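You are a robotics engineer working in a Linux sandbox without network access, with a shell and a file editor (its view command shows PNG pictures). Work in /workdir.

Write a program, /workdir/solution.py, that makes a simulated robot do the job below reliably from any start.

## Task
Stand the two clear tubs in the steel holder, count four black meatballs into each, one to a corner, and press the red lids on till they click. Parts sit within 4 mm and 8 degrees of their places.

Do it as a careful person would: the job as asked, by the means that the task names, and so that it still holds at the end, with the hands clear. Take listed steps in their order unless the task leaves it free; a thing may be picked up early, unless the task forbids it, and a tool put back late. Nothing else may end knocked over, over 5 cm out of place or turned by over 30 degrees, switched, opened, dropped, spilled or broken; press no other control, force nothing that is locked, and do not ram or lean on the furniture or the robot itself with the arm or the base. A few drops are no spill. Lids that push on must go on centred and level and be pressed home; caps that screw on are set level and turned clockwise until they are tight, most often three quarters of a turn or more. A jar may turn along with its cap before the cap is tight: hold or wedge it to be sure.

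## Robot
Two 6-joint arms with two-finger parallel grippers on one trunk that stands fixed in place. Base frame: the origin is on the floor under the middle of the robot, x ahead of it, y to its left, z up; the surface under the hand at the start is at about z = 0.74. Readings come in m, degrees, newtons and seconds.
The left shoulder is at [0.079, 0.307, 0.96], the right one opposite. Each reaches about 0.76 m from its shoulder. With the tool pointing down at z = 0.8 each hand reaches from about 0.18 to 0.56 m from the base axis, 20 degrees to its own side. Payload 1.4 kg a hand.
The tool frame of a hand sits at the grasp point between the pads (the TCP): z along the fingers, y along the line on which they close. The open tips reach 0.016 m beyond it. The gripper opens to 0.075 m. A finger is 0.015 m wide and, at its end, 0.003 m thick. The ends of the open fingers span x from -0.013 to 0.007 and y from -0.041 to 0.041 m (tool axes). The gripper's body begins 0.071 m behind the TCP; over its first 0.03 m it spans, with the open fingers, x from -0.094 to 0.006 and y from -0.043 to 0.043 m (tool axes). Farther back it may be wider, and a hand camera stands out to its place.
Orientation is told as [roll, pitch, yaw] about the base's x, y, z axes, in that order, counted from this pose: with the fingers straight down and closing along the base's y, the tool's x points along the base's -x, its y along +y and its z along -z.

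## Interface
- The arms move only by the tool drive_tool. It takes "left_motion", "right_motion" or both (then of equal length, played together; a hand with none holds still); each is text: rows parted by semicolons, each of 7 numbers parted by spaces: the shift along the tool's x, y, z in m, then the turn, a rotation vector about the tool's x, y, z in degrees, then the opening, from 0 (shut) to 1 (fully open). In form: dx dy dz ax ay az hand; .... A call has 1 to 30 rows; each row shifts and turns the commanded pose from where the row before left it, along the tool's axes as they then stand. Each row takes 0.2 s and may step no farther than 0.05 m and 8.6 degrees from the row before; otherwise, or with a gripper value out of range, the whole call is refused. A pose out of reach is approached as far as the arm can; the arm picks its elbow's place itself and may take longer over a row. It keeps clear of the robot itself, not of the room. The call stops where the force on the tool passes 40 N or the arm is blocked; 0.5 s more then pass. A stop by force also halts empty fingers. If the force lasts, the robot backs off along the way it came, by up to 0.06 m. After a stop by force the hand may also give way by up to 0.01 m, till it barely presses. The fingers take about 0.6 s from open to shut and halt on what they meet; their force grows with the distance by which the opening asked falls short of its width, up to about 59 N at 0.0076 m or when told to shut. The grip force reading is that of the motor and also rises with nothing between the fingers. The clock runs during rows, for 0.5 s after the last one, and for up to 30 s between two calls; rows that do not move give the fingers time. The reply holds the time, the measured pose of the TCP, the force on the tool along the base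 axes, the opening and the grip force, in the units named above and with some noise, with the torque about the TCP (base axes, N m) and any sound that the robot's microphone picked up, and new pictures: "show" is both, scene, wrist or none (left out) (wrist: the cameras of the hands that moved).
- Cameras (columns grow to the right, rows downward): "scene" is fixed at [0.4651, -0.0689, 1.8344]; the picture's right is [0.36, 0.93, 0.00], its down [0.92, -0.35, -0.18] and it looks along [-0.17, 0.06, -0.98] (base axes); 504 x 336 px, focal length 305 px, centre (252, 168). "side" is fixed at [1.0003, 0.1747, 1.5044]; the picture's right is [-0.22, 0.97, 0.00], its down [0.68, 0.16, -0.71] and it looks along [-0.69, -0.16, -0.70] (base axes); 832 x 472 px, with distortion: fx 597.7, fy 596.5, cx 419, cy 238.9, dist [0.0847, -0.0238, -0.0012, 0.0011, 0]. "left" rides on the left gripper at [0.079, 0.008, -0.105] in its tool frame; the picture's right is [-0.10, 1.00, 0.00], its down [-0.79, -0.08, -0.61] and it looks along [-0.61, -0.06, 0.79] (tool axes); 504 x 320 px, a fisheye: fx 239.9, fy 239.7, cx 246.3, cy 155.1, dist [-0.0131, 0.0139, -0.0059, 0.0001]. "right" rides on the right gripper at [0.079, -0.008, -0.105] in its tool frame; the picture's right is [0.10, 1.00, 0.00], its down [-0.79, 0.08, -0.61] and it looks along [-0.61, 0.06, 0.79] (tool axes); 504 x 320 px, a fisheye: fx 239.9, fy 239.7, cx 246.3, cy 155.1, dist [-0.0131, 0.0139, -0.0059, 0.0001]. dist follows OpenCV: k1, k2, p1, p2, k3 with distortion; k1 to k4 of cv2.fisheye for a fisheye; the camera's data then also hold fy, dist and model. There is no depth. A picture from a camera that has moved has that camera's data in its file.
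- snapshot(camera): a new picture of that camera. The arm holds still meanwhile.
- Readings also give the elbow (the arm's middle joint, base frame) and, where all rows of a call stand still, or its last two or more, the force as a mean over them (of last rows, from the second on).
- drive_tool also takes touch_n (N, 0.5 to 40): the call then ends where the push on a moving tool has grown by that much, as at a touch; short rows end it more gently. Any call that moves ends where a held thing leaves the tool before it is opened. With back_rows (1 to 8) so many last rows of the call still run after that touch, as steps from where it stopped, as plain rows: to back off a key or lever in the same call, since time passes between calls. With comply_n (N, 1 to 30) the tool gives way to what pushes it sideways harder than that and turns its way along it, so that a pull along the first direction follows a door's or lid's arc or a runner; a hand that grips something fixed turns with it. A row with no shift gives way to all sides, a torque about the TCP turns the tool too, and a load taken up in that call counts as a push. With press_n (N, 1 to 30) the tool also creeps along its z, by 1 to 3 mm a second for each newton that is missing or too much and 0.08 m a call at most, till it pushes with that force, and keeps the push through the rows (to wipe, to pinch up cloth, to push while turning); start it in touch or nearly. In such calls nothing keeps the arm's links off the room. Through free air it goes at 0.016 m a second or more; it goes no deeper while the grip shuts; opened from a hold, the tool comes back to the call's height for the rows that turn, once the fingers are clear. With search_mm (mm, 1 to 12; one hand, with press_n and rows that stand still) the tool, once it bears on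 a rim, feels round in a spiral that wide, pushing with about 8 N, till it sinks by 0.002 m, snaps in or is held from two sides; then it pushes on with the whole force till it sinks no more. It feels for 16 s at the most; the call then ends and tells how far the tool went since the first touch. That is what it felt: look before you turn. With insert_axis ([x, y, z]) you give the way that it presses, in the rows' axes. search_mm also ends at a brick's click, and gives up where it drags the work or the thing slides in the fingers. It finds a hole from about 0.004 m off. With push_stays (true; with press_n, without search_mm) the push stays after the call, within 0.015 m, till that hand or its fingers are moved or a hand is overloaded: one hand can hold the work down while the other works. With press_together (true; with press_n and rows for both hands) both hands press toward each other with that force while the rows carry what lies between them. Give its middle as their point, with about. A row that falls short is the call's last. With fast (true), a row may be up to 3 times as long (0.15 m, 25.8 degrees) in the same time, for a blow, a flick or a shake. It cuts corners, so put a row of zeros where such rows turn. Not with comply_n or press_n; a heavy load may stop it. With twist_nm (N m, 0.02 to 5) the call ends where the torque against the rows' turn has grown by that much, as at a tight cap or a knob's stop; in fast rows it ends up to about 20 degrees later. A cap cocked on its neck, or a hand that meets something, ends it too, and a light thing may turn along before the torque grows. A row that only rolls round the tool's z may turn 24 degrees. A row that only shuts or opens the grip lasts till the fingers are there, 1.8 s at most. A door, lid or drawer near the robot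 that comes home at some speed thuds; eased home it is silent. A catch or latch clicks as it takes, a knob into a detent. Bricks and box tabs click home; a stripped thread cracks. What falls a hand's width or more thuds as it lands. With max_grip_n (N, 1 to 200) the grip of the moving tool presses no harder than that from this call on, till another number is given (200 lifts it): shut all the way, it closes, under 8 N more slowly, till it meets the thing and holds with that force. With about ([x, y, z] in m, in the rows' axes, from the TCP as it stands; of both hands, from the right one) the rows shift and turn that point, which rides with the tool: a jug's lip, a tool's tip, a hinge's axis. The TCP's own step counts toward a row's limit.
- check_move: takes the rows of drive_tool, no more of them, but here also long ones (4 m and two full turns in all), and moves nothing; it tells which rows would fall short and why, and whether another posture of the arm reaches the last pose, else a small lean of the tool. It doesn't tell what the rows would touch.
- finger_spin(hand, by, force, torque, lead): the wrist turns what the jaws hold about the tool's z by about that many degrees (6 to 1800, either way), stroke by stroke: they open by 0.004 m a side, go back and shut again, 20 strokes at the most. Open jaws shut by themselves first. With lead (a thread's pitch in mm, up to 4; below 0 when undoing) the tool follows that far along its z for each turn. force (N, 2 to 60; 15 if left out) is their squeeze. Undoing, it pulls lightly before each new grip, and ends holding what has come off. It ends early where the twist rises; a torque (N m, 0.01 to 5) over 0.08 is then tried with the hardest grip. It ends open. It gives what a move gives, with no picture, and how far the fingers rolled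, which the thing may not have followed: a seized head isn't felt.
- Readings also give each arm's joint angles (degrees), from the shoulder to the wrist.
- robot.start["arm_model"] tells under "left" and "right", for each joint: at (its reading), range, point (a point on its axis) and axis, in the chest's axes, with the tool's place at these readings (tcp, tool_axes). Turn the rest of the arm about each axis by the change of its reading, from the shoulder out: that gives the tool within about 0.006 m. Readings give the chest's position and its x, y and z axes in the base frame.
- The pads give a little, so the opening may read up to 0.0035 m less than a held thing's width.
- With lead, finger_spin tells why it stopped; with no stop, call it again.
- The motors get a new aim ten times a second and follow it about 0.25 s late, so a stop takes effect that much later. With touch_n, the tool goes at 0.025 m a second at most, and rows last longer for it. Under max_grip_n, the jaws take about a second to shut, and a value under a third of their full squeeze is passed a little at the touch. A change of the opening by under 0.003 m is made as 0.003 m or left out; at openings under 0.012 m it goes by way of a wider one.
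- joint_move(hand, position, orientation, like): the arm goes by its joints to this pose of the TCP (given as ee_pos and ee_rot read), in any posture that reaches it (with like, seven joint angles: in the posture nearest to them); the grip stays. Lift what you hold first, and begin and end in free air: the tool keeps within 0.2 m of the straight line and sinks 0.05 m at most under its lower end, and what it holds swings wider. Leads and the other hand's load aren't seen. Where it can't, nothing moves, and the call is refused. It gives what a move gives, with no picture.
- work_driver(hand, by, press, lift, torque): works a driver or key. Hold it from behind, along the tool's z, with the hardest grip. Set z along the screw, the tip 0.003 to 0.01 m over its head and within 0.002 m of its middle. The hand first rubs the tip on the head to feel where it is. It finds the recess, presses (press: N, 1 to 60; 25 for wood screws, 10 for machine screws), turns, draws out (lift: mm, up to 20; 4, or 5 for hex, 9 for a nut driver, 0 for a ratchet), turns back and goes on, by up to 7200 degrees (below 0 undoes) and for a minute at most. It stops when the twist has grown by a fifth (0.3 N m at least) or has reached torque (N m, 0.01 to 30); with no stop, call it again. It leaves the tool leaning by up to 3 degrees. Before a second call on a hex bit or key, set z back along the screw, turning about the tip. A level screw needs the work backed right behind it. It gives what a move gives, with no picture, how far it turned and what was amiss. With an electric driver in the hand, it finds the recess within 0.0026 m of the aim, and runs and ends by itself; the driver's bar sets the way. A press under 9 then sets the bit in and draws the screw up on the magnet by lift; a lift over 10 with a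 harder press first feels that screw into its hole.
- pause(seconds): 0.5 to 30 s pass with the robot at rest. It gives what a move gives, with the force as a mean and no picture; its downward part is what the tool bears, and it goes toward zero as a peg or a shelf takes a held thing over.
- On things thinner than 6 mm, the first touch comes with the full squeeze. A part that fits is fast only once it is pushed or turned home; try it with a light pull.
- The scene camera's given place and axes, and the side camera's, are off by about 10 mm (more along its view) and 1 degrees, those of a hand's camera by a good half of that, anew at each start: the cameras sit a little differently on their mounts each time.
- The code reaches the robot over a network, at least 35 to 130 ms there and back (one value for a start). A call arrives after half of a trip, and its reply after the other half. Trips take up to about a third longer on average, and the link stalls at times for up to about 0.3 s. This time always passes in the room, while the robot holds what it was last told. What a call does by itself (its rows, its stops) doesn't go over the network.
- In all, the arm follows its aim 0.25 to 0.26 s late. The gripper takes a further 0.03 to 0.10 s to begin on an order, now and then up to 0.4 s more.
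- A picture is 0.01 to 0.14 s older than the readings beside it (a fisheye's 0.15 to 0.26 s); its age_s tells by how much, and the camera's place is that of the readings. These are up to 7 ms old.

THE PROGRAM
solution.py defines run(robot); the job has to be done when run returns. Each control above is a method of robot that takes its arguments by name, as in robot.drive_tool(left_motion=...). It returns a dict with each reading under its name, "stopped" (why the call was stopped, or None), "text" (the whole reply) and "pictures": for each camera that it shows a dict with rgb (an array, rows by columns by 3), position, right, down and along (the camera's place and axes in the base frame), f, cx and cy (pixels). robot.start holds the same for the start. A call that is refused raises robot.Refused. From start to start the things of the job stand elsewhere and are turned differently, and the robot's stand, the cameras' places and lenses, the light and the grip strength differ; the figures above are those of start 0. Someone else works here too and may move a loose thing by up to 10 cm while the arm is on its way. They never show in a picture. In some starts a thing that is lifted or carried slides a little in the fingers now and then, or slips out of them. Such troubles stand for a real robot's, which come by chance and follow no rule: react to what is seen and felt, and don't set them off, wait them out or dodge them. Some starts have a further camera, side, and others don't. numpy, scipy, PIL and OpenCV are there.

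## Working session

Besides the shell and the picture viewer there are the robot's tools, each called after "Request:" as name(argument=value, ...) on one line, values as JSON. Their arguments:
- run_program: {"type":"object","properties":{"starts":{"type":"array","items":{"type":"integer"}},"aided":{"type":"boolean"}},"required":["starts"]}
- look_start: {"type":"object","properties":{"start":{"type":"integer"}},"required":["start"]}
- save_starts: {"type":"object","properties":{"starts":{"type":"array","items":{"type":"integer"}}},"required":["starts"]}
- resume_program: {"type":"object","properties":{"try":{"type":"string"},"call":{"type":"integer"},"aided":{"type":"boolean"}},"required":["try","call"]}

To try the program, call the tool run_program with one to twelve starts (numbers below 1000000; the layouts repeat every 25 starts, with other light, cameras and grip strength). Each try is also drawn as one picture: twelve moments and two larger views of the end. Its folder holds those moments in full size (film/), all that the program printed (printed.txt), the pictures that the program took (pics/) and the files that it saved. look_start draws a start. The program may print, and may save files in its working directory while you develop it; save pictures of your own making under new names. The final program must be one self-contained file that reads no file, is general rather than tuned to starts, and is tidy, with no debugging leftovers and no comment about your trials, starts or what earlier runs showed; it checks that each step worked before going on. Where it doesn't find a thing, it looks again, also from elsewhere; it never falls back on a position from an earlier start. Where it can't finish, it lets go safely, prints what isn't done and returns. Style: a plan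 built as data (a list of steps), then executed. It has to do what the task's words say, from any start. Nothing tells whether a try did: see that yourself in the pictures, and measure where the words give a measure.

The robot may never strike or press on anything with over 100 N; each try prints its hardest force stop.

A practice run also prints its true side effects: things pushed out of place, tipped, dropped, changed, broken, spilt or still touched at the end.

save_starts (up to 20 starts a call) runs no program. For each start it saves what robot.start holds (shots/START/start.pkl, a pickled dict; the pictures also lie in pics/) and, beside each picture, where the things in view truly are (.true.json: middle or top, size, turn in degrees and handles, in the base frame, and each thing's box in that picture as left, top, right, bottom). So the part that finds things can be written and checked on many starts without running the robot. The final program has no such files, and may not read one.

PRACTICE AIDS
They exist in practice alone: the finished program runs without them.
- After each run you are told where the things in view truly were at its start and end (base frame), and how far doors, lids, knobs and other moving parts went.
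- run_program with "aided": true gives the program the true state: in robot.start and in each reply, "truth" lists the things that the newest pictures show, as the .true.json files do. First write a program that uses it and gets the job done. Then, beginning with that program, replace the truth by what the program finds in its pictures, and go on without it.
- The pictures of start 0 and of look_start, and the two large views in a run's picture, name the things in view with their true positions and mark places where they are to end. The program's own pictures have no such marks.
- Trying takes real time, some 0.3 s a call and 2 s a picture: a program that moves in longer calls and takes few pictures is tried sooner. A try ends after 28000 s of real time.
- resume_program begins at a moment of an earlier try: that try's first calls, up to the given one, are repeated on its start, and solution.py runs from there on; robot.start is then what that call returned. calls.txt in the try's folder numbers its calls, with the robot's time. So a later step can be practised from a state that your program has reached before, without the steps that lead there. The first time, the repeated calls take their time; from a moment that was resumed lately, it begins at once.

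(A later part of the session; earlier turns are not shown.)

```bash
cd /workdir; cat src/10_geometry* src/20_sizes* src/30_view*
```

```text
import itertools
from collections import namedtuple

import cv2
import numpy as np
from scipy import ndimage
from scipy.spatial.transform import Rotation

DEG = np.pi / 180
UP = np.array([0.0, 0.0, 1.0])
TOOL_DOWN = np.diag([-1.0, 1.0, -1.0])


# ---------------------------------------------------------------- rigid motions

def pose(rot=None, at=(0, 0, 0)):
    out = np.eye(4)
    if rot is not None:
        out[:3, :3] = rot
    out[:3, 3] = at
    return out


def turn(vector):
    return cv2.Rodrigues(np.asarray(vector, float))[0]


def turn_of(rot):
    return Rotation.from_matrix(rot).as_rotvec()


def flat(x, y, z, yaw=0.0):
    return pose(turn([0, 0, yaw]), (x, y, z))


def inverse(t):
    return pose(t[:3, :3].T, -t[:3, :3].T @ t[:3, 3])


def apply(t, points):
    return np.asarray(points, float) @ t[:3, :3].T + t[:3, 3]


def nudge(six):
    """The small motion [shift, rotation vector] as a pose."""
    return pose(turn(six[3:]), six[:3])


def six_of(t):
    return np.r_[t[:3, 3], turn_of(t[:3, :3])]


def carry_over(t):
    """Maps a small motion given in the axes of frame t to the same motion in the outer frame."""
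    rot = t[:3, :3]
    return np.block([[rot, np.cross(t[:3, 3], rot.T).T], [np.zeros((3, 3)), rot]])


def tolerance(shift, rise, tilt, yaw):
    """The sizes of a small motion, given in metres and degrees."""
    return np.array([shift, shift, rise, tilt * DEG, tilt * DEG, yaw * DEG])


def spread(shift, rise, tilt, yaw):
    """The covariance of a small motion of about these sizes."""
    return np.diag(tolerance(shift, rise, tilt, yaw) ** 2)


def yaw_of(t):
    return np.arctan2(t[1, 0], t[0, 0])


def tilt_of(t):
    return np.arccos(np.clip(t[2, 2], -1, 1))


def wrap(angle, period=2 * np.pi):
    return (angle + period / 2) % period - period / 2


def unit(v):
    return v / (np.linalg.norm(v, axis=-1, keepdims=True) + 1e-12)


def proper(axes):
    """The rotation whose columns are nearest to the three given axes."""
    u, _, vt = np.linalg.svd(np.array(axes, float).T)
    return u @ vt


def quarters(where):
    return np.array([where @ flat(0, 0, 0, k * np.pi / 2) for k in range(4)])


def square(cx, cy, half_x, half_y, z):
    return np.array([[cx + sx * half_x, cy + sy * half_y, z] for sx, sy in ((1, -1), (1, 1), (-1, 1), (-1, -1))])


# ---------------------------------------------------------------- sizes of the things, in metres
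# The station frame lies on the board under the middle of the holder as it is first seen: x along the holder,
# y from its label to the tray. Rectangles are given as middle x, y and half sizes.

TABLE_HEIGHT = 0.74
BOARD_THICKNESS = 0.010
BOARD = (0.0405, 0.0075, 0.170, 0.190)
TRAY = (-0.0104, 0.1335, 0.1135, 0.0576)
TRAY_RIM, TRAY_WALL, TRAY_FLOOR = 0.0163, 0.007, 0.001
PLATE = (0.0, 0.0, 0.095, 0.0525)
PLATE_TOP = 0.0076
LABEL = (0.0, -0.0423, 0.0451, 0.0075)
POCKETS = ((-0.048, 0.0085), (0.048, 0.0085))
POCKET_OUTER, POCKET_INNER, POCKET_RIM = 0.038, 0.036, 0.018
POCKET_PLAY = 0.0013                            # how far a tub can stand from its pocket's middle
WORK_RANGE = 0.36                               # how far from the middle of the board things are looked for

# A tub's and a lid's frame lies in the middle of its underside, a ball's in its centre.
TUB_HALF, TUB_HEIGHT, TUB_WALL, TUB_RIB = 0.0338, 0.0336, 0.0016, 0.0038
LID_HALF, LID_PLATE, LID_HEIGHT, LID_SKIRT, KNOB_RADIUS = 0.036, 0.0088, 0.0247, 0.007, 0.011
BALL_RADIUS, BALL_REST = 0.0137, 0.013
CORNERS = tuple((sx * 0.016, sy * 0.016) for sx, sy in ((-1, 1), (1, -1), (-1, -1), (1, 1)))

# A finger's outline in tool axes, y counted outward from its pad: front edge from the tip up, then the back edge.
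FINGER_FRONT = np.array([[6.0, 2.3, 16.0], [6.1, 7.3, -12.0], [6.0, 23.6, -50.9], [6.0, 25.5, -64.0]]) / 1000
FINGER_BACK = np.array([[-5.6, 0.0, 16.0], [-56.2, 2.3, -42.5]]) / 1000
RACK = np.array([[7.6, -33.0, -64.6], [8.1, -11.5, -64.7]]) / 1000
FULL_OPENING = 0.075
SHELF = (0.05, 0.0, 0.125, 0.43), 0.81, 0.872   # the beam that carries the arms, in the base frame


# ---------------------------------------------------------------- pictures

class View:
    """One picture: its lens, the image channels that the fits use, and where the camera is believed to be."""

    def __init__(self, picture):
        self.focal = np.array([picture["f"], picture.get("fy", picture["f"])], float)
        self.centre = np.array([picture["cx"], picture["cy"]], float) - 0.5
        self.dist = np.array(picture.get("dist", np.zeros(5)), float)
        self.fisheye = picture.get("model") == "fisheye"
        self.told = pose(proper([picture["right"], picture["down"], picture["along"]]), picture["position"])
        self.pose = self.told
        self.doubt = spread(0.012, 0.02, 1.3, 1.3)
        rgb = np.asarray(picture["rgb"], np.float32)
        grey = rgb[(rgb.min(2) > 0.6 * rgb.max(2)) & (rgb.min(2) > 40) & (rgb.max(2) < 245)]
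        cast = np.median(grey / grey.mean(1, keepdims=True), 0) if len(grey) else np.ones(3, np.float32)
        self.rgb = rgb / cast
        logs = np.log(self.rgb + 16)
        self.light, self.value = self.rgb.mean(2), self.rgb.max(2)
        self.red = self.rgb[..., 0] - self.rgb[..., 1:].mean(2)
        self.tint = (logs[..., 0] + logs[..., 1]) / 2 - logs[..., 2]
        height, width = self.light.shape
        self.grid = np.stack(np.meshgrid(np.arange(width), np.arange(height)), -1).astype(float)
        self.lens = np.ones((height, width), np.float32)
        if self.fisheye:
            rim = cv2.blur(self.value, (3, 3)) < 9
            rim &= np.linalg.norm(self.grid - self.centre, axis=-1) > 0.9 * self.focal[0]
            self.lens[ndimage.binary_dilation(rim, iterations=5)] = 0
        self.free = self.lens

    @property
    def eye(self):
        return self.pose[:3, 3]

    def pixels(self, points):
        """Pixels of points given in the camera's frame."""
        xy, z, k = points[..., :2], points[..., 2:], self.dist
        if self.fisheye:
            radius = np.linalg.norm(xy, axis=-1, keepdims=True) + 1e-12
            angle = np.arctan2(radius, z)
            a2 = np.minimum(angle, 1.4) ** 2
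            plane = xy / radius * angle * (1 + a2 * (k[0] + a2 * (k[1] + a2 * (k[2] + a2 * k[3]))))
        else:
            plane = xy / np.maximum(z, 1e-3)
            r2 = np.minimum((plane ** 2).sum(-1, keepdims=True), 1.5)
            slant = plane @ k[[3, 2]]
            plane = plane * (1 + r2 * (k[0] + r2 * (k[1] + r2 * k[4])) + 2 * slant[..., None]) + r2 * k[[3, 2]]
        return plane * self.focal + self.centre

    def project(self, points):
        return self.pixels(apply(inverse(self.pose), points))

    def rays(self, pixels):
        """Unit rays through pixels, in the camera's frame."""
        def undistorted(uv):
            plane = (uv - self.centre) / self.focal
            if not self.fisheye:
                return unit(np.concatenate([plane, np.ones_like(plane[..., :1])], -1))
            angle = np.linalg.norm(plane, axis=-1, keepdims=True)
            return np.concatenate([unit(plane) * np.sin(angle), np.cos(angle)], -1)

        guess = pixels = np.asarray(pixels, float)
        for _ in range(4):
            guess = guess + pixels - self.pixels(undistorted(guess))
        return undistorted(guess)

    def on_plane(self, pixels, z):
        rays = self.rays(pixels) @ self.pose[:3, :3].T
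        return self.eye + rays * (z - self.eye[2]) / np.minimum(rays[..., 2:], -1e-3)

    @staticmethod
    def sample(image, pixels):
        rows = np.asarray(pixels, np.float32).reshape(-1, 2)
        padded = np.zeros((-(-len(rows) // 256) * 256, 2), np.float32)
        padded[:len(rows)] = np.clip(rows, -9, 9999)
        got = cv2.remap(image, padded.reshape(-1, 256, 2), None, cv2.INTER_LINEAR)
        return got.reshape(len(padded), -1)[:len(rows)].reshape(np.shape(pixels)[:-1] + image.shape[2:])

    def sees(self, points):
        return self.sample(self.free, self.project(points)) > 0.99


# ---------------------------------------------------------------- fitting edge models to a picture

# An edge runs from a to b. Its cue names how it shows; inside is a point on the side where the cue is high.
Edge = namedtuple("Edge", "a b cue inside weight", defaults=(None, 1.0))
Fit = namedtuple("Fit", "pose doubt info pull support count score")

# cue: image channel, profile, sign (0: either way round), the contrast that counts as half sure
CUES = {"step": ("light", "slope", 0, 0.10), "red": ("red", "slope", 1, 0.15), "dark": ("value", "slope", -1, 0.15),
        "tint": ("tint", "slope", 1, 0.02), "dim": ("light", "slope", 0, 0.04), "line": ("light", "ridge", 1, 0.03),
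        "rib": ("tint", "ridge", 1, 0.008)}
PROFILE_STEP = 0.5


def ring(corners, cue, inside=None, weight=1.0):
    return [Edge(a, b, cue, inside, weight) for a, b in zip(corners, np.roll(corners, -1, 0))]


def box_outline(low, high, eye, cue, weight=1.0):
    """The edges that make the silhouette of a box seen from eye."""
    ends, middle, edges = np.array([low, high], float), (np.array(low) + high) / 2, []
    facing = np.array([eye < ends[0], eye > ends[1]])
    for axis, i, j in itertools.product(range(3), (0, 1), (0, 1)):
        u, v = (axis + 1) % 3, (axis + 2) % 3
        if facing[i, u] != facing[j, v]:
            line = ends.copy()
            line[:, u], line[:, v] = ends[i, u], ends[j, v]
            edges.append(Edge(line[0], line[1], cue, middle, weight))
    return edges


def hidden(points, eye, boxes):
    """Which points lie behind any of the boxes (frame, low, high), seen from eye."""
    out = np.zeros(points.shape[:-1], bool)
    for frame, low, high in boxes:
        back = inverse(frame)
        start = apply(back, points)
        way = apply(back, eye) - start + 1e-12
        near, far = (np.add(low, 2e-4) - start) / way, (np.subtract(high, 2e-4) - start) / way
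        leave = np.maximum(near, far).min(-1)
        out |= (np.minimum(near, far).max(-1) < leave) & (leave > 0)
    return out


def cut_up(view, edges, seen, boxes, mask):
    """Cuts edges into pieces of some 14 pixels; returns the clear pieces' points and the edge of each."""
    pieces, owners = [], []
    for index, edge in enumerate(edges):
        line = view.pixels(apply(seen, np.linspace(edge.a, edge.b, 3)))
        length = min(np.linalg.norm(np.diff(line, axis=0), axis=1).sum(), 420)
        if length > 7:
            count = max(1, round(length / 14))
            along = np.linspace(2 / length, 1 - 2 / length, 7 * count).reshape(count, 7, 1)
            pieces.append(edge.a + along * (np.array(edge.b) - edge.a))
            owners += [index] * count
    if not pieces:
        return np.zeros((0, 7, 3)), np.zeros(0, int)
    pieces = np.concatenate(pieces)
    clear = view.sample(mask, view.pixels(apply(seen, pieces))) > 0.99
    clear &= ~hidden(pieces, inverse(seen)[:3, 3], boxes)
    keep = clear.all(1)
    return pieces[keep], np.array(owners)[keep]


def edge_peaks(view, edges, pieces, owners, seen, doubt, mask):
    """For each piece: how a small motion shifts it across itself, and where and how strongly its cue shows nearby."""
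    uv = view.pixels(apply(seen, pieces))
    middle = pieces[:, 3]
    normal = unit(uv[:, -1] - uv[:, 0]) @ np.array([[0, 1.0], [-1, 0]])
    inside = np.array([p if edges[o].inside is None else edges[o].inside for p, o in zip(middle, owners)])
    towards = view.pixels(apply(seen, middle + 0.05 * (inside - middle))) - uv[:, 3]
    normal *= np.where((towards * normal).sum(1) < 0, -1, 1)[:, None]
    motions = np.concatenate([np.broadcast_to(np.eye(3), (len(middle), 3, 3)), np.cross(np.eye(3), middle[:, None])], 1)
    moved = view.pixels(apply(seen, middle[:, None] + 1e-5 * motions)) - uv[:, 3:4]
    slope = (moved * normal[:, None]).sum(-1) / 1e-5
    reach = np.clip(3 * np.sqrt(np.einsum("ni,ij,nj->n", slope, doubt, slope)), 0, 28) + 2.5
    offsets = np.arange(-np.ceil(reach.max()) - 3, np.ceil(reach.max()) + 3.1, PROFILE_STEP)
    spots = uv[:, :, None] + offsets[:, None] * normal[:, None, None]
    usable = ndimage.minimum_filter1d(view.sample(mask, spots).min(1), 7, axis=1) > 0.5
    usable &= np.abs(offsets) <= reach[:, None]
    response = np.zeros(usable.shape)
    cues = np.array([edges[o].cue for o in owners])
    for cue in set(cues):
        channel, profile, sign, half = CUES[cue]
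        across = view.sample(getattr(view, channel), spots[cues == cue]).mean(1)
        if profile == "slope":
            found = 6.5 * ndimage.gaussian_filter1d(across, 1.5 if channel in ("light", "value") else 2.0, axis=1, order=1)
        else:
            found = ndimage.gaussian_filter1d(across, 1.2, axis=1) - ndimage.gaussian_filter1d(across, 5.0, axis=1)
        if channel != "tint":
            found /= ndimage.uniform_filter1d(view.sample(view.light, spots[cues == cue, 3]), 15, axis=1) + 25
        response[cues == cue] = (found * sign if sign else np.abs(found)) / half
    left, mid, right = response[:, :-2], response[:, 1:-1], response[:, 2:]
    height = np.where((mid > left) & (mid >= right) & usable[:, 1:-1], np.maximum(mid, 0), 0)
    where = offsets[1:-1] + PROFILE_STEP * (left - right) / np.minimum(2 * (left - 2 * mid + right), -1e-9)
    best = np.argsort(-height, axis=1)[:, :5]
    height, where = np.take_along_axis(height, best, 1), np.take_along_axis(where, best, 1)
    strength = height ** 2 / (1 + height ** 2) * (0.4 + 0.6 * height / (height[:, :1] + 1e-9))
    return slope, np.where(height > 0, where, 0), strength


def best_motion(slope, where, strength, weight, doubt, home, tries):
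    """The likeliest small motion, by annealed soft matching from many starting points drawn from the prior."""
    prior = np.linalg.inv(doubt)
    motion = home + np.random.default_rng(0).standard_normal((tries, 6)) @ np.linalg.cholesky(doubt).T
    motion[0] = 0
    outer = (slope[:, :, None] * slope[:, None]).reshape(-1, 36)
    for blur in (4.0, 3.0, 2.2, 1.6, 1.2, 0.9, 0.7, 0.7, 0.7)[0 if tries > 1 else 4:]:
        match = 12 * strength * np.exp(-0.5 * ((where - (motion @ slope.T)[..., None]) / blur) ** 2)
        total = match.sum(-1)
        share = match / (1 + total[..., None]) * weight[:, None] / blur ** 2
        info, pull = (share.sum(-1) @ outer).reshape(-1, 6, 6), (share * where).sum(-1) @ slope
        score = np.log1p(total) @ weight - 0.5 * np.einsum("si,ij,sj->s", motion - home, prior, motion - home)
        motion = np.linalg.solve(info + prior, (pull + prior @ home)[..., None])[..., 0]
    best = score.argmax()
    support = np.average(total[best] / (1 + total[best]), weights=weight)
    return motion[best], info[best], pull[best], support, score[best]


def fit_edges(view, model, seen, doubt, boxes=(), mask=None, tries=60):
    """Fits a rigid model to a picture.

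    model(eye) lists its edges, seen is its guessed pose in the camera's frame and doubt the covariance of that
    guess, in the model's axes. The result's info and pull are what the picture alone says of a motion from the guess.
    """
    mask = view.free if mask is None else mask
    now, window, fit = seen, doubt, Fit(seen, doubt, np.zeros((6, 6)), np.zeros(6), 0.0, 0, 0.0)
    for starts in (tries, tries // 4 + 1, 1):
        edges = model(inverse(now)[:3, 3])
        pieces, owners = cut_up(view, edges, now, boxes, mask)
        if len(pieces) < 3:
            break
        weight = np.array([edges[o].weight for o in owners])
        peaks = edge_peaks(view, edges, pieces, owners, now, window, mask)
        gone = six_of(inverse(seen) @ now)
        motion, info, pull, support, score = best_motion(*peaks, weight, doubt, -gone, starts)
        now = now @ nudge(motion)
        after = np.linalg.inv(np.linalg.inv(doubt) + info)
        window = after * 4 + window / 8
        fit = Fit(now, after, info, pull + info @ gone, support, len(pieces), score)
    return fit
```

```bash
cd /workdir; cat src/40_models* src/50_find*
```

```text
# ---------------------------------------------------------------- what the things look like

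def on_finger(points, side, opening):
    return (points + [0, opening / 2, 0]) * [1, side, 1]


def gripper_edges(hand, opening):
    """The dark outline of the fingers. The rack sits on the finger at the robot's own side."""
    edges, outer = [], 1 if hand == "left" else -1
    for side in (1, -1):
        front, back = on_finger(FINGER_FRONT, side, opening), on_finger(FINGER_BACK, side, opening)
        inside = on_finger(np.array([-0.01, 0.008, -0.04]), side, opening)
        end = back[0] + (0.7 if side == outer else 1.0) * (back[1] - back[0])
        edges += [Edge(a, b, "dark", inside) for a, b in ((front[0], front[1]), (front[1], front[2]), (back[0], end))]
    if opening > 0.06:
        rack = on_finger(RACK, outer, opening)
        edges.append(Edge(rack[0], rack[1], "dark", rack[0] - 0.01 * UP))
    return edges


def cover(view, mask, points, margin=2):
    """Clears the convex outline of points (camera frame) in mask."""
    hull = cv2.convexHull(np.clip(view.pixels(points), -2000, 2000).round().astype(np.int32))
    cv2.fillConvexPoly(mask, hull, 0)
    cv2.polylines(mask, [hull], True, 0, 2 * margin + 1)


def gripper_mask(view, mount, opening):
    mask, seen = view.lens.copy(), inverse(mount)
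    for side in (1, -1):
        front = on_finger(FINGER_FRONT, side, opening)
        back = on_finger(FINGER_BACK[0] + np.outer([0, 0.5, 1.3], FINGER_BACK[1] - FINGER_BACK[0]), side, opening)
        cover(view, mask, apply(seen, np.r_[front[:2], back[:2]]))
        cover(view, mask, apply(seen, np.r_[front[1:], back[1:]]))
    half = max(0.045, opening / 2 + 0.026)
    body = itertools.product((-0.094, 0.009), np.linspace(-half, half, 9), (-0.063, -0.1, -0.2))
    cover(view, mask, apply(seen, list(body)))
    return mask


def hand_spheres(opening, camera):
    """Spheres (x, y, z, radius) in tool axes that enclose the fingers, the gripper's body and its camera."""
    spheres = []
    for z in (0.0148, 0.011, 0.006, 0.0, -0.008, -0.018, -0.03, -0.042, -0.054):
        radius = np.interp(-z, -FINGER_FRONT[:, 2], FINGER_FRONT[:, 1]) / 2
        front, back = FINGER_FRONT[0, 0] - radius, np.interp(-z, -FINGER_BACK[:, 2], FINGER_BACK[:, 0]) + radius
        for x, side in itertools.product(np.linspace(front, back, int((front - back) / 0.014) + 3), (1, -1)):
            spheres.append((x, side * (opening / 2 + radius), z, radius))
    body = itertools.product(np.linspace(-0.079, -0.005, 4), np.linspace(-0.031, 0.031, 4))
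    spheres += [(x, y, -0.082, 0.02) for x, y in body] + [(-0.045, 0, z, 0.042) for z in (-0.125, -0.165)]
    stalk = np.linspace([-0.005, 0, -0.145], camera + [0, 0, -0.015], 5)
    return spheres + [(*point, 0.012) for point in stalk] + [(*(camera + [0.005, 0, -0.007]), 0.023)]


def slab(place, bottom, top, frame=np.eye(4)):
    x, y, half_x, half_y = place
    return frame, np.array([x - half_x, y - half_y, bottom]), np.array([x + half_x, y + half_y, top])


def fence(place, thickness, top, frame=np.eye(4)):
    """The four walls just inside a rectangle, as boxes."""
    x, y, half_x, half_y = place
    half = thickness / 2
    return [slab(wall, 0, top, frame) for side in (1, -1)
            for wall in ((x + side * (half_x - half), y, half, half_y), (x, y + side * (half_y - half), half_x, half))]


def holder_boxes(frame=np.eye(4)):
    boxes = [slab(PLATE, 0, PLATE_TOP, frame)]
    for x, y in POCKETS:
        boxes += fence((x, y, POCKET_OUTER, POCKET_OUTER), POCKET_OUTER - POCKET_INNER, POCKET_RIM, frame)
    return boxes


def walls(place, bottom, top, eye, outward=1):
    """Top and bottom edges of those of a rectangle's four walls whose face is turned to the eye."""
    edges = []
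    for high, low in zip(ring(square(*place, top), "step"), ring(square(*place, bottom), "step", weight=0.6)):
        if outward * np.cross(unit(high.b - high.a), UP) @ unit(eye - high.a) > 0.08:
            edges += [high, low]
    return edges


def moved(edges, frame):
    return [e._replace(a=apply(frame, e.a), b=apply(frame, e.b), inside=None if e.inside is None else apply(frame, e.inside))
            for e in edges]


def holder_edges(eye):
    edges = ring(square(*LABEL, PLATE_TOP), "red", np.array([*LABEL[:2], PLATE_TOP]), 2.0)
    edges += ring(square(*PLATE, PLATE_TOP), "step") + walls(PLATE, 0, PLATE_TOP, eye)[1::2]
    for (x, y), (half, outward) in itertools.product(POCKETS, ((POCKET_OUTER, 1), (POCKET_INNER, -1))):
        edges += walls((x, y, half, half), PLATE_TOP, POCKET_RIM, eye, outward)
    return edges


def station_edges(eye, holder=np.eye(4)):
    edges = moved(holder_edges(apply(inverse(holder), eye)), holder)
    for edge in ring(square(*TRAY, TRAY_RIM), "line", weight=0.5):
        corner = 0.018 * unit(edge.b - edge.a)
        edges.append(edge._replace(a=edge.a + corner, b=edge.b - corner))
    board = ring(square(*BOARD, 0), "step") + walls(BOARD, -BOARD_THICKNESS, 0, eye)[1::2]
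    return edges + [edge._replace(weight=0.4) for edge in board]


def tub_edges(eye):
    """Each wall shows as a yellowish band between its top and bottom edge, the ribs as lines."""
    edges, inner = [], TUB_HALF - TUB_WALL
    for quarter in range(4):
        side = flat(0, 0, 0, quarter * np.pi / 2)
        middle = np.array([TUB_HALF, 0, TUB_HEIGHT / 2])
        facing = unit(apply(inverse(side), eye) - middle)[0]
        lines = ((TUB_HALF, 0), (inner, TUB_HEIGHT)) if facing > 0 else ((TUB_HALF, TUB_HEIGHT), (inner, 0.001))
        for x, z in lines if abs(facing) > 0.1 else ():
            a, b = np.array([x, -x, z]), np.array([x, x, z])
            edges += moved([Edge(a, b, "tint", middle), Edge(a, b, "dim", None, 0.5)], side)
        if abs(facing) <= 0.1:
            edges += moved([Edge(middle + [0, -0.03, 0], middle + [0, 0.03, 0], "rib")], side)
        if quarter < 2:
            edges += moved([Edge(np.array([-0.03, 0, TUB_RIB]), np.array([0.03, 0, TUB_RIB]), "rib")], side)
    outline = box_outline([-TUB_HALF, -TUB_HALF, 0], [TUB_HALF, TUB_HALF, TUB_HEIGHT], eye, "tint")
    return edges + [edge for edge in outline if edge.a[2] != edge.b[2]]


def lid_edges(eye):
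    return box_outline([-LID_HALF, -LID_HALF, 0], [LID_HALF, LID_HALF, LID_PLATE], eye, "red")


EDGES = {"tub": tub_edges, "lid": lid_edges}


# ---------------------------------------------------------------- finding things in a picture

def red_mask(view, level=0.35):
    return (view.red > level * view.light) & (view.red > 14) & (view.free > 0)


def label_ends(view, z):
    """The pixels at both ends of each red patch that has about the shape of the holder's label at height z."""
    patches, count = ndimage.label(ndimage.binary_closing(red_mask(view, 0.15), np.ones((3, 3))))
    found = []
    for index in np.flatnonzero(np.bincount(patches.ravel())[1:] > 25) + 1:
        spots = view.on_plane(view.grid[patches == index], z)
        corners = cv2.boxPoints(cv2.minAreaRect(spots[:, :2].astype(np.float32)))
        sides = np.linalg.norm(corners - np.roll(corners, -1, 0), axis=1)
        corners = np.roll(corners, -sides[:2].argmin(), 0)
        if 0.7 < sides.max() / (2 * LABEL[2]) < 1.35 and 0.35 < sides.min() / (2 * LABEL[3]) < 1.9:
            found.append(view.project([[*corners[:2].mean(0), z], [*corners[2:].mean(0), z]]))
    return found


def pin_to_label(view, seen, doubt, ends):
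    """The holder's pose in the camera's frame, its doubt and the surprise, once the label's ends lie at these pixels."""
    points = np.array([[LABEL[0] + side * LABEL[2], LABEL[1], PLATE_TOP] for side in (1, -1)])
    motion = np.zeros(6)
    for _ in range(4):
        uv = [view.pixels(apply(seen @ nudge(motion + 1e-5 * d), points)).ravel() for d in np.eye(7, 6, -1)]
        slope = (np.array(uv[1:]) - uv[0]).T / 1e-5
        gain = doubt @ slope.T @ np.linalg.inv(slope @ doubt @ slope.T + 2.5 ** 2 * np.eye(4))
        motion = gain @ (ends.ravel() - uv[0] + slope @ motion)
    return seen @ nudge(motion), doubt - gain @ slope @ doubt, motion @ np.linalg.solve(doubt, motion)


def mount_doubt(view):
    """The doubt of a fixed camera's pose as it is told, as that of a small motion of the base frame."""
    about = carry_over(view.pose)
    return about @ spread(0.008, 0.02, 1.1, 1.1) @ about.T


def doubt_at(view, where):
    """The doubt of the view's pose, as that of a small motion of a thing that it shows."""
    back = carry_over(inverse(where))
    return back @ view.doubt @ back.T


def find_holder(view, level, model):
    """The pose of the holder, standing at this level, and the fit of the model round it; None where it isn't seen."""
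    found = []
    for ends in label_ends(view, level + PLATE_TOP):
        for pair in (ends, ends[::-1]):
            first, second = view.on_plane(pair, level + PLATE_TOP)
            guess = flat(*(first + second)[:2] / 2, level, np.arctan2(*(first - second)[1::-1])) @ flat(0, -LABEL[1], 0)
            doubt = doubt_at(view, guess) + spread(0.008, 0.001, 0.1, 5)
            seen, doubt, _ = pin_to_label(view, inverse(view.pose) @ guess, doubt, pair)
            fit = fit_edges(view, model, seen, doubt, holder_boxes(), tries=150)
            if fit.count > 15 and fit.support > 0.55:
                found.append((flat(*view.on_plane(view.pixels(fit.pose[:3, 3]), level), yaw_of(view.pose @ fit.pose)), fit))
    return max(found, key=lambda pair: pair[1].score, default=None)


def outside(place, points):
    """How far points lie outside a rectangle; below 0 inside."""
    over = np.abs(np.asarray(points)[..., :2] - place[:2]) - place[2:]
    return np.linalg.norm(np.maximum(over, 0), axis=-1) + np.minimum(over.max(-1), 0)


def ground(points, holder, overhang=0.006):
    """The height of what lies under these points: holder, tray, board or table."""
    level = np.where(outside(TRAY, points) < 0, TRAY_FLOOR, 0.0)
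    level = np.where(outside(PLATE, apply(inverse(holder), points)) < overhang, PLATE_TOP, level)
    return np.where(outside(BOARD, points) < overhang, level, -BOARD_THICKNESS)


def askew(seat):
    """(pose, doubt) of each way in which a tub may hang in a pocket with one side on the rim."""
    rise = POCKET_RIM - PLATE_TOP
    tip, doubt = turn([0, -rise / (2 * TUB_HALF), 0]), np.diag((tolerance(0.001, 0.0005, 0.7, 1.2) * [2, 1, 1, 1, 1, 1]) ** 2)
    return [(side @ pose(tip, (shift, 0, rise / 2)), doubt) for side in quarters(seat) for shift in (0.004, 0.009)]


def resting(where, half, holder):
    """(pose, doubt) of each way in which a square thing may lie at about this place.

    It lies level, or askew on the holder or the tray, or tipped over the board's edge.
    """
    middle, out = where[:3, 3], outside(BOARD, where[:3, 3])
    level, doubt = flat(*middle[:2], ground(middle, holder, 0.015), yaw_of(where)), spread(0.005, 0.0007, 0.5, 4)
    ways, corners = [(level, doubt)], apply(level, square(0, 0, half, half, 0))
    if min(outside(PLATE, apply(inverse(holder), corners)).min(), outside(TRAY, corners).min()) < -0.003:
        ways.append((flat(*middle[:2], 0.013, yaw_of(where)), spread(0.006, 0.005, 8, 5)))
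    if not -0.012 < out < 1.5 * half:
        return ways
    axis = (np.abs(middle[:2] - BOARD[:2]) - BOARD[2:]).argmax()
    outward = np.eye(3)[axis] * np.sign(middle[axis] - BOARD[axis])
    edge = np.r_[middle[:2], 0] - out * outward
    beyond = ((corners - edge) @ outward).max()
    tip = turn(np.cross(UP, outward) * np.arcsin(BOARD_THICKNESS / max(beyond, 0.025)))
    return ways + [(pose(tip, edge - tip @ edge) @ flat(*middle[:2], 0, yaw_of(where)), doubt)]


def field(region, step, yaw=0.0, z=0.0):
    """A square grid of points over a region (x, y, half size); the first index runs along its own x."""
    ticks = np.arange(-region[2], region[2], step)
    return apply(flat(*region[:2], z, yaw), np.stack(np.meshgrid(ticks, ticks, [0], indexing="ij"), -1)[:, :, 0])


def peaks(score, least):
    return np.argwhere((score == ndimage.maximum_filter(score, 5)) & (score > least))


def distance(first, second):
    return np.linalg.norm(first[:2, 3] - second[:2, 3])


def thin_out(found, apart):
    """The best of (score, pose) pairs, no two of them nearer than apart."""
    kept = []
    for score, where in sorted(found, key=lambda pair: -pair[0])[:400]:
        if all(distance(where, other) > apart for _, other in kept):
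            kept.append((score, where))
    return kept


def across(ways):
    """Two unit vectors square to each of these directions."""
    first = unit(np.cross(ways, [0.6, 0.8, 0.01]))
    return first, np.cross(unit(ways), first)


def ball_spokes(view, centres, count):
    """For a ball at each of these points: its middle in the picture, and the ways from there to its outline."""
    local = apply(inverse(view.pose), centres)
    middle = view.pixels(local)[..., None, :]
    first, second = (view.pixels(local + BALL_RADIUS * way)[..., None, :] - middle for way in across(local))
    angles = np.arange(count)[:, None] * 2 * np.pi / count
    return middle, np.cos(angles) * first + np.sin(angles) * second


def ball_score(view, centres):
    """How well a dark, olive disc of a ball's size shows at each of these points, up to 1."""
    middle, spokes = ball_spokes(view, centres, 14)
    channels = cv2.GaussianBlur(np.dstack([np.log(view.value + 8), view.tint, view.red / (view.light + 15)]), (0, 0), 0.6)
    core, inner, outer = (view.sample(channels, middle + share * spokes) for share in (0.4, 0.72, 1.27))
    clear = view.sample(view.free, middle + 1.27 * spokes) > 0.99
    contrast = np.tanh((outer[..., 0] - np.maximum(inner[..., 0], np.median(core[..., 0], -1)[..., None])) / 0.35)
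    outline = (contrast * clear).sum(-1) / np.maximum(clear.sum(-1), 10)
    olive = np.median(np.concatenate([core[..., 1], inner[..., 1]], -1), -1)
    colour = 6 * np.clip(olive - np.median(outer[..., 1], -1), -0.01, 0.045) + 3 * np.clip(olive, -0.02, 0.03) - 0.36
    return outline + colour - 3 * np.maximum(np.median(core[..., 2], -1) - 0.1, 0)


def circle_score(view, centres):
    """How much of a ball's outline shows as a crisp, round edge at each of these points. Unlike a disc, shadows have none."""
    middle, spokes = ball_spokes(view, centres, 28)
    slopes = np.dstack([ndimage.gaussian_filter(np.log(view.value + 8), 0.9, order=order) for order in ((0, 1), (1, 0))])
    out, crisp = unit(spokes), 0
    for share in (0.95, 1, 1.05):
        slope = view.sample(slopes, middle + share * spokes)
        outward, sideways = (slope * out).sum(-1), np.abs(slope[..., 0] * out[..., 1] - slope[..., 1] * out[..., 0])
        crisp = np.maximum(crisp, np.tanh((np.maximum(outward, -outward / 2) - 2 * sideways) / 0.05))
    clear = view.sample(view.free, middle + 1.1 * spokes) > 0.99
    return (crisp * clear).sum(-1) / np.maximum(clear.sum(-1), 20)


def near_ball(view, centres):
    """The score of a ball at each of these points in a close view."""
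    return circle_score(view, centres) + 0.2 * ball_score(view, centres)


def best_ball(view, centre, within, score=ball_score):
    """The best score of a ball within so much of this centre, and where it is."""
    spots = field((*centre[:2], within + 1e-4), within / 6, z=centre[2]).reshape(-1, 3)
    scores = score(view, spots)
    share = np.exp((scores - scores.max()) / 0.03)
    return scores.max(), pose(None, share @ spots / share.sum())


def trace_ball(view, centre, holder):
    """The score and pose of the loose ball whose outline a close view shows best round this centre."""
    spots = field((*centre[:2], 0.02), 0.0013).reshape(-1, 3)
    spots = spots[np.abs(outside(BOARD, spots) - 0.006) > 0.004]
    spots[:, 2] = ground(spots, holder) + BALL_REST
    return best_ball(view, spots[near_ball(view, spots).argmax()], 0.002, near_ball)


def slid_ball(view, centre, sideways):
    """Where a ball between the fingers has got to: it stays at this centre unless it shows clearly better nearby."""
    aside, up = np.meshgrid(np.linspace(-0.004, 0.004, 13), np.linspace(-0.012, 0.004, 17))
    spots = np.r_[[centre], centre + np.outer(aside, sideways) + np.outer(up, UP)]
    unlikely = np.r_[0, 0.15 + 0.03 * ((aside / 0.002) ** 2 + (up / 0.005) ** 2).ravel()]
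    return spots[(circle_score(view, spots) - unlikely).argmax()]


def find_balls(views, region, holder):
    """(score, pose) of what looks like a ball lying in the region."""
    spots, found = field(region, 0.003), []
    spots[..., 2] = ground(spots, holder) + BALL_REST
    for view in views:
        wanted = view.sees(spots) & (np.abs(outside(BOARD, spots) - 0.006) > 0.003)
        score = np.zeros(wanted.shape)
        score[wanted] = ball_score(view, spots[wanted]) if wanted.any() else 0
        steep = -unit(spots - view.eye)[..., 2]
        for i, j in peaks(score, 0.3):
            best, where = best_ball(view, spots[i, j], 0.003)
            found.append((best - 0.5 * max(0.8 - steep[i, j], 0) * (len(views) > 1), where))
    return thin_out([pair for pair in found if pair[0] > 0.35], 0.005)


def tub_score(view, region, yaw, step):
    """How much each point of the turned field looks like the middle of an upright tub turned by yaw."""
    half, length, total = round(TUB_HALF / step), int(0.052 / step) | 1, 0
    plain = view.free * (cv2.dilate(red_mask(view, 0.25).astype(np.float32), np.ones((5, 5))) == 0)
    both = cv2.GaussianBlur(np.dstack([view.tint, np.log(view.light + 16)]), (0, 0), 0.7)
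    levels = [view.project(field(region, step, yaw, z)) for z in (0.001, TUB_HEIGHT)]
    layers = [(view.sample(both, pixels), view.sample(plain, pixels) > 0.99) for pixels in levels]
    ways = unit(field(region, step, yaw) - view.eye) @ turn([0, 0, yaw])

    def lines(layer, axis, order, blur, usual, glare):
        """Faint steps or ridges across the axis, averaged along a wall's length."""
        image, clear = layer
        change = ndimage.gaussian_filter1d(image, blur, axis=axis, order=order) / usual
        change = np.tanh(change) / (1 + (change[..., 1:] / glare) ** 2) * ndimage.minimum_filter1d(clear, 5, axis=axis)[..., None]
        return ndimage.uniform_filter1d(change, length, axis=1 - axis)

    for axis in (0, 1):
        slopes = [lines(layer, axis, 1, 0.8, [0.003, 0.006], 12) for layer in layers]
        for side in (1, -1):
            low, high = (np.roll(side * slope, -side * half, axis) for slope in slopes)
            far = np.tanh(np.roll(side * ways[..., axis], -side * half, axis) / 0.1)[..., None]
            outer, inner = np.where(far > 0, high, low), np.abs(far) * np.where(far > 0, low, high)
            total = total - outer[..., 0] + 0.6 * inner[..., 0] + 0.5 * np.abs(outer[..., 1]) + 0.3 * np.abs(inner[..., 1])
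        rib = lines(layers[0], axis, 2, 1.0, [0.0015, 0.003], 18)
        total = total - rib[..., 0] + np.abs(rib[..., 1])
    return total / 8


def lid_score(view, region, yaw, step):
    """How much each point of the turned field looks like the middle of a lid turned by yaw."""
    pixels = view.project(field(region, step, yaw, LID_PLATE))
    red = view.sample(red_mask(view).astype(np.float32), pixels)
    free = view.sample(view.free, pixels)
    sizes = [int((2 * LID_HALF + more) / step) | 1 for more in (-0.004, 0.008, 0.022)]
    red_in, plain_in, plain_near, plain_far, free_near, free_far = (
        cv2.boxFilter(image, -1, (sizes[k],) * 2, normalize=False) / sizes[0] ** 2
        for image, k in ((red, 0), (free - red, 0), (free - red, 1), (free - red, 2), (free, 1), (free, 2)))
    ringed = (plain_far - plain_near) / np.maximum(free_far - free_near, 0.2)
    return (0.7 * np.minimum(red_in / 0.6, 1) + 0.3 * red_in) * (0.4 + 0.6 * ringed) - 2 * plain_in


def find_squares(views, region, score, least, step=0.002):
    """(score, pose) of the places and turns at which the score, taken over the views, peaks."""
    found, wide = [], (*region[:2], region[2] + 0.05)
    for yaw in np.arange(0, 90, 6) * DEG:
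        spots = field(wide, step, yaw)
        weights = [cv2.blur(view.sees(spots).astype(np.float32), (35, 35)) for view in views]
        total = sum(score(view, wide, yaw, step) * weight for view, weight in zip(views, weights))
        total = total / np.maximum(sum(weights), 0.5) * (np.linalg.norm(spots[..., :2] - region[:2], axis=-1) < region[2])
        found += [(total[i, j], flat(*spots[i, j], yaw)) for i, j in peaks(total, least)]
    return thin_out(found, 0.05)


def find(kind, views, region, holder):
    if kind == "ball":
        return find_balls(views, region, holder)
    return find_squares(views, region, *((tub_score, 0.4) if kind == "tub" else (lid_score, 0.6)))
```

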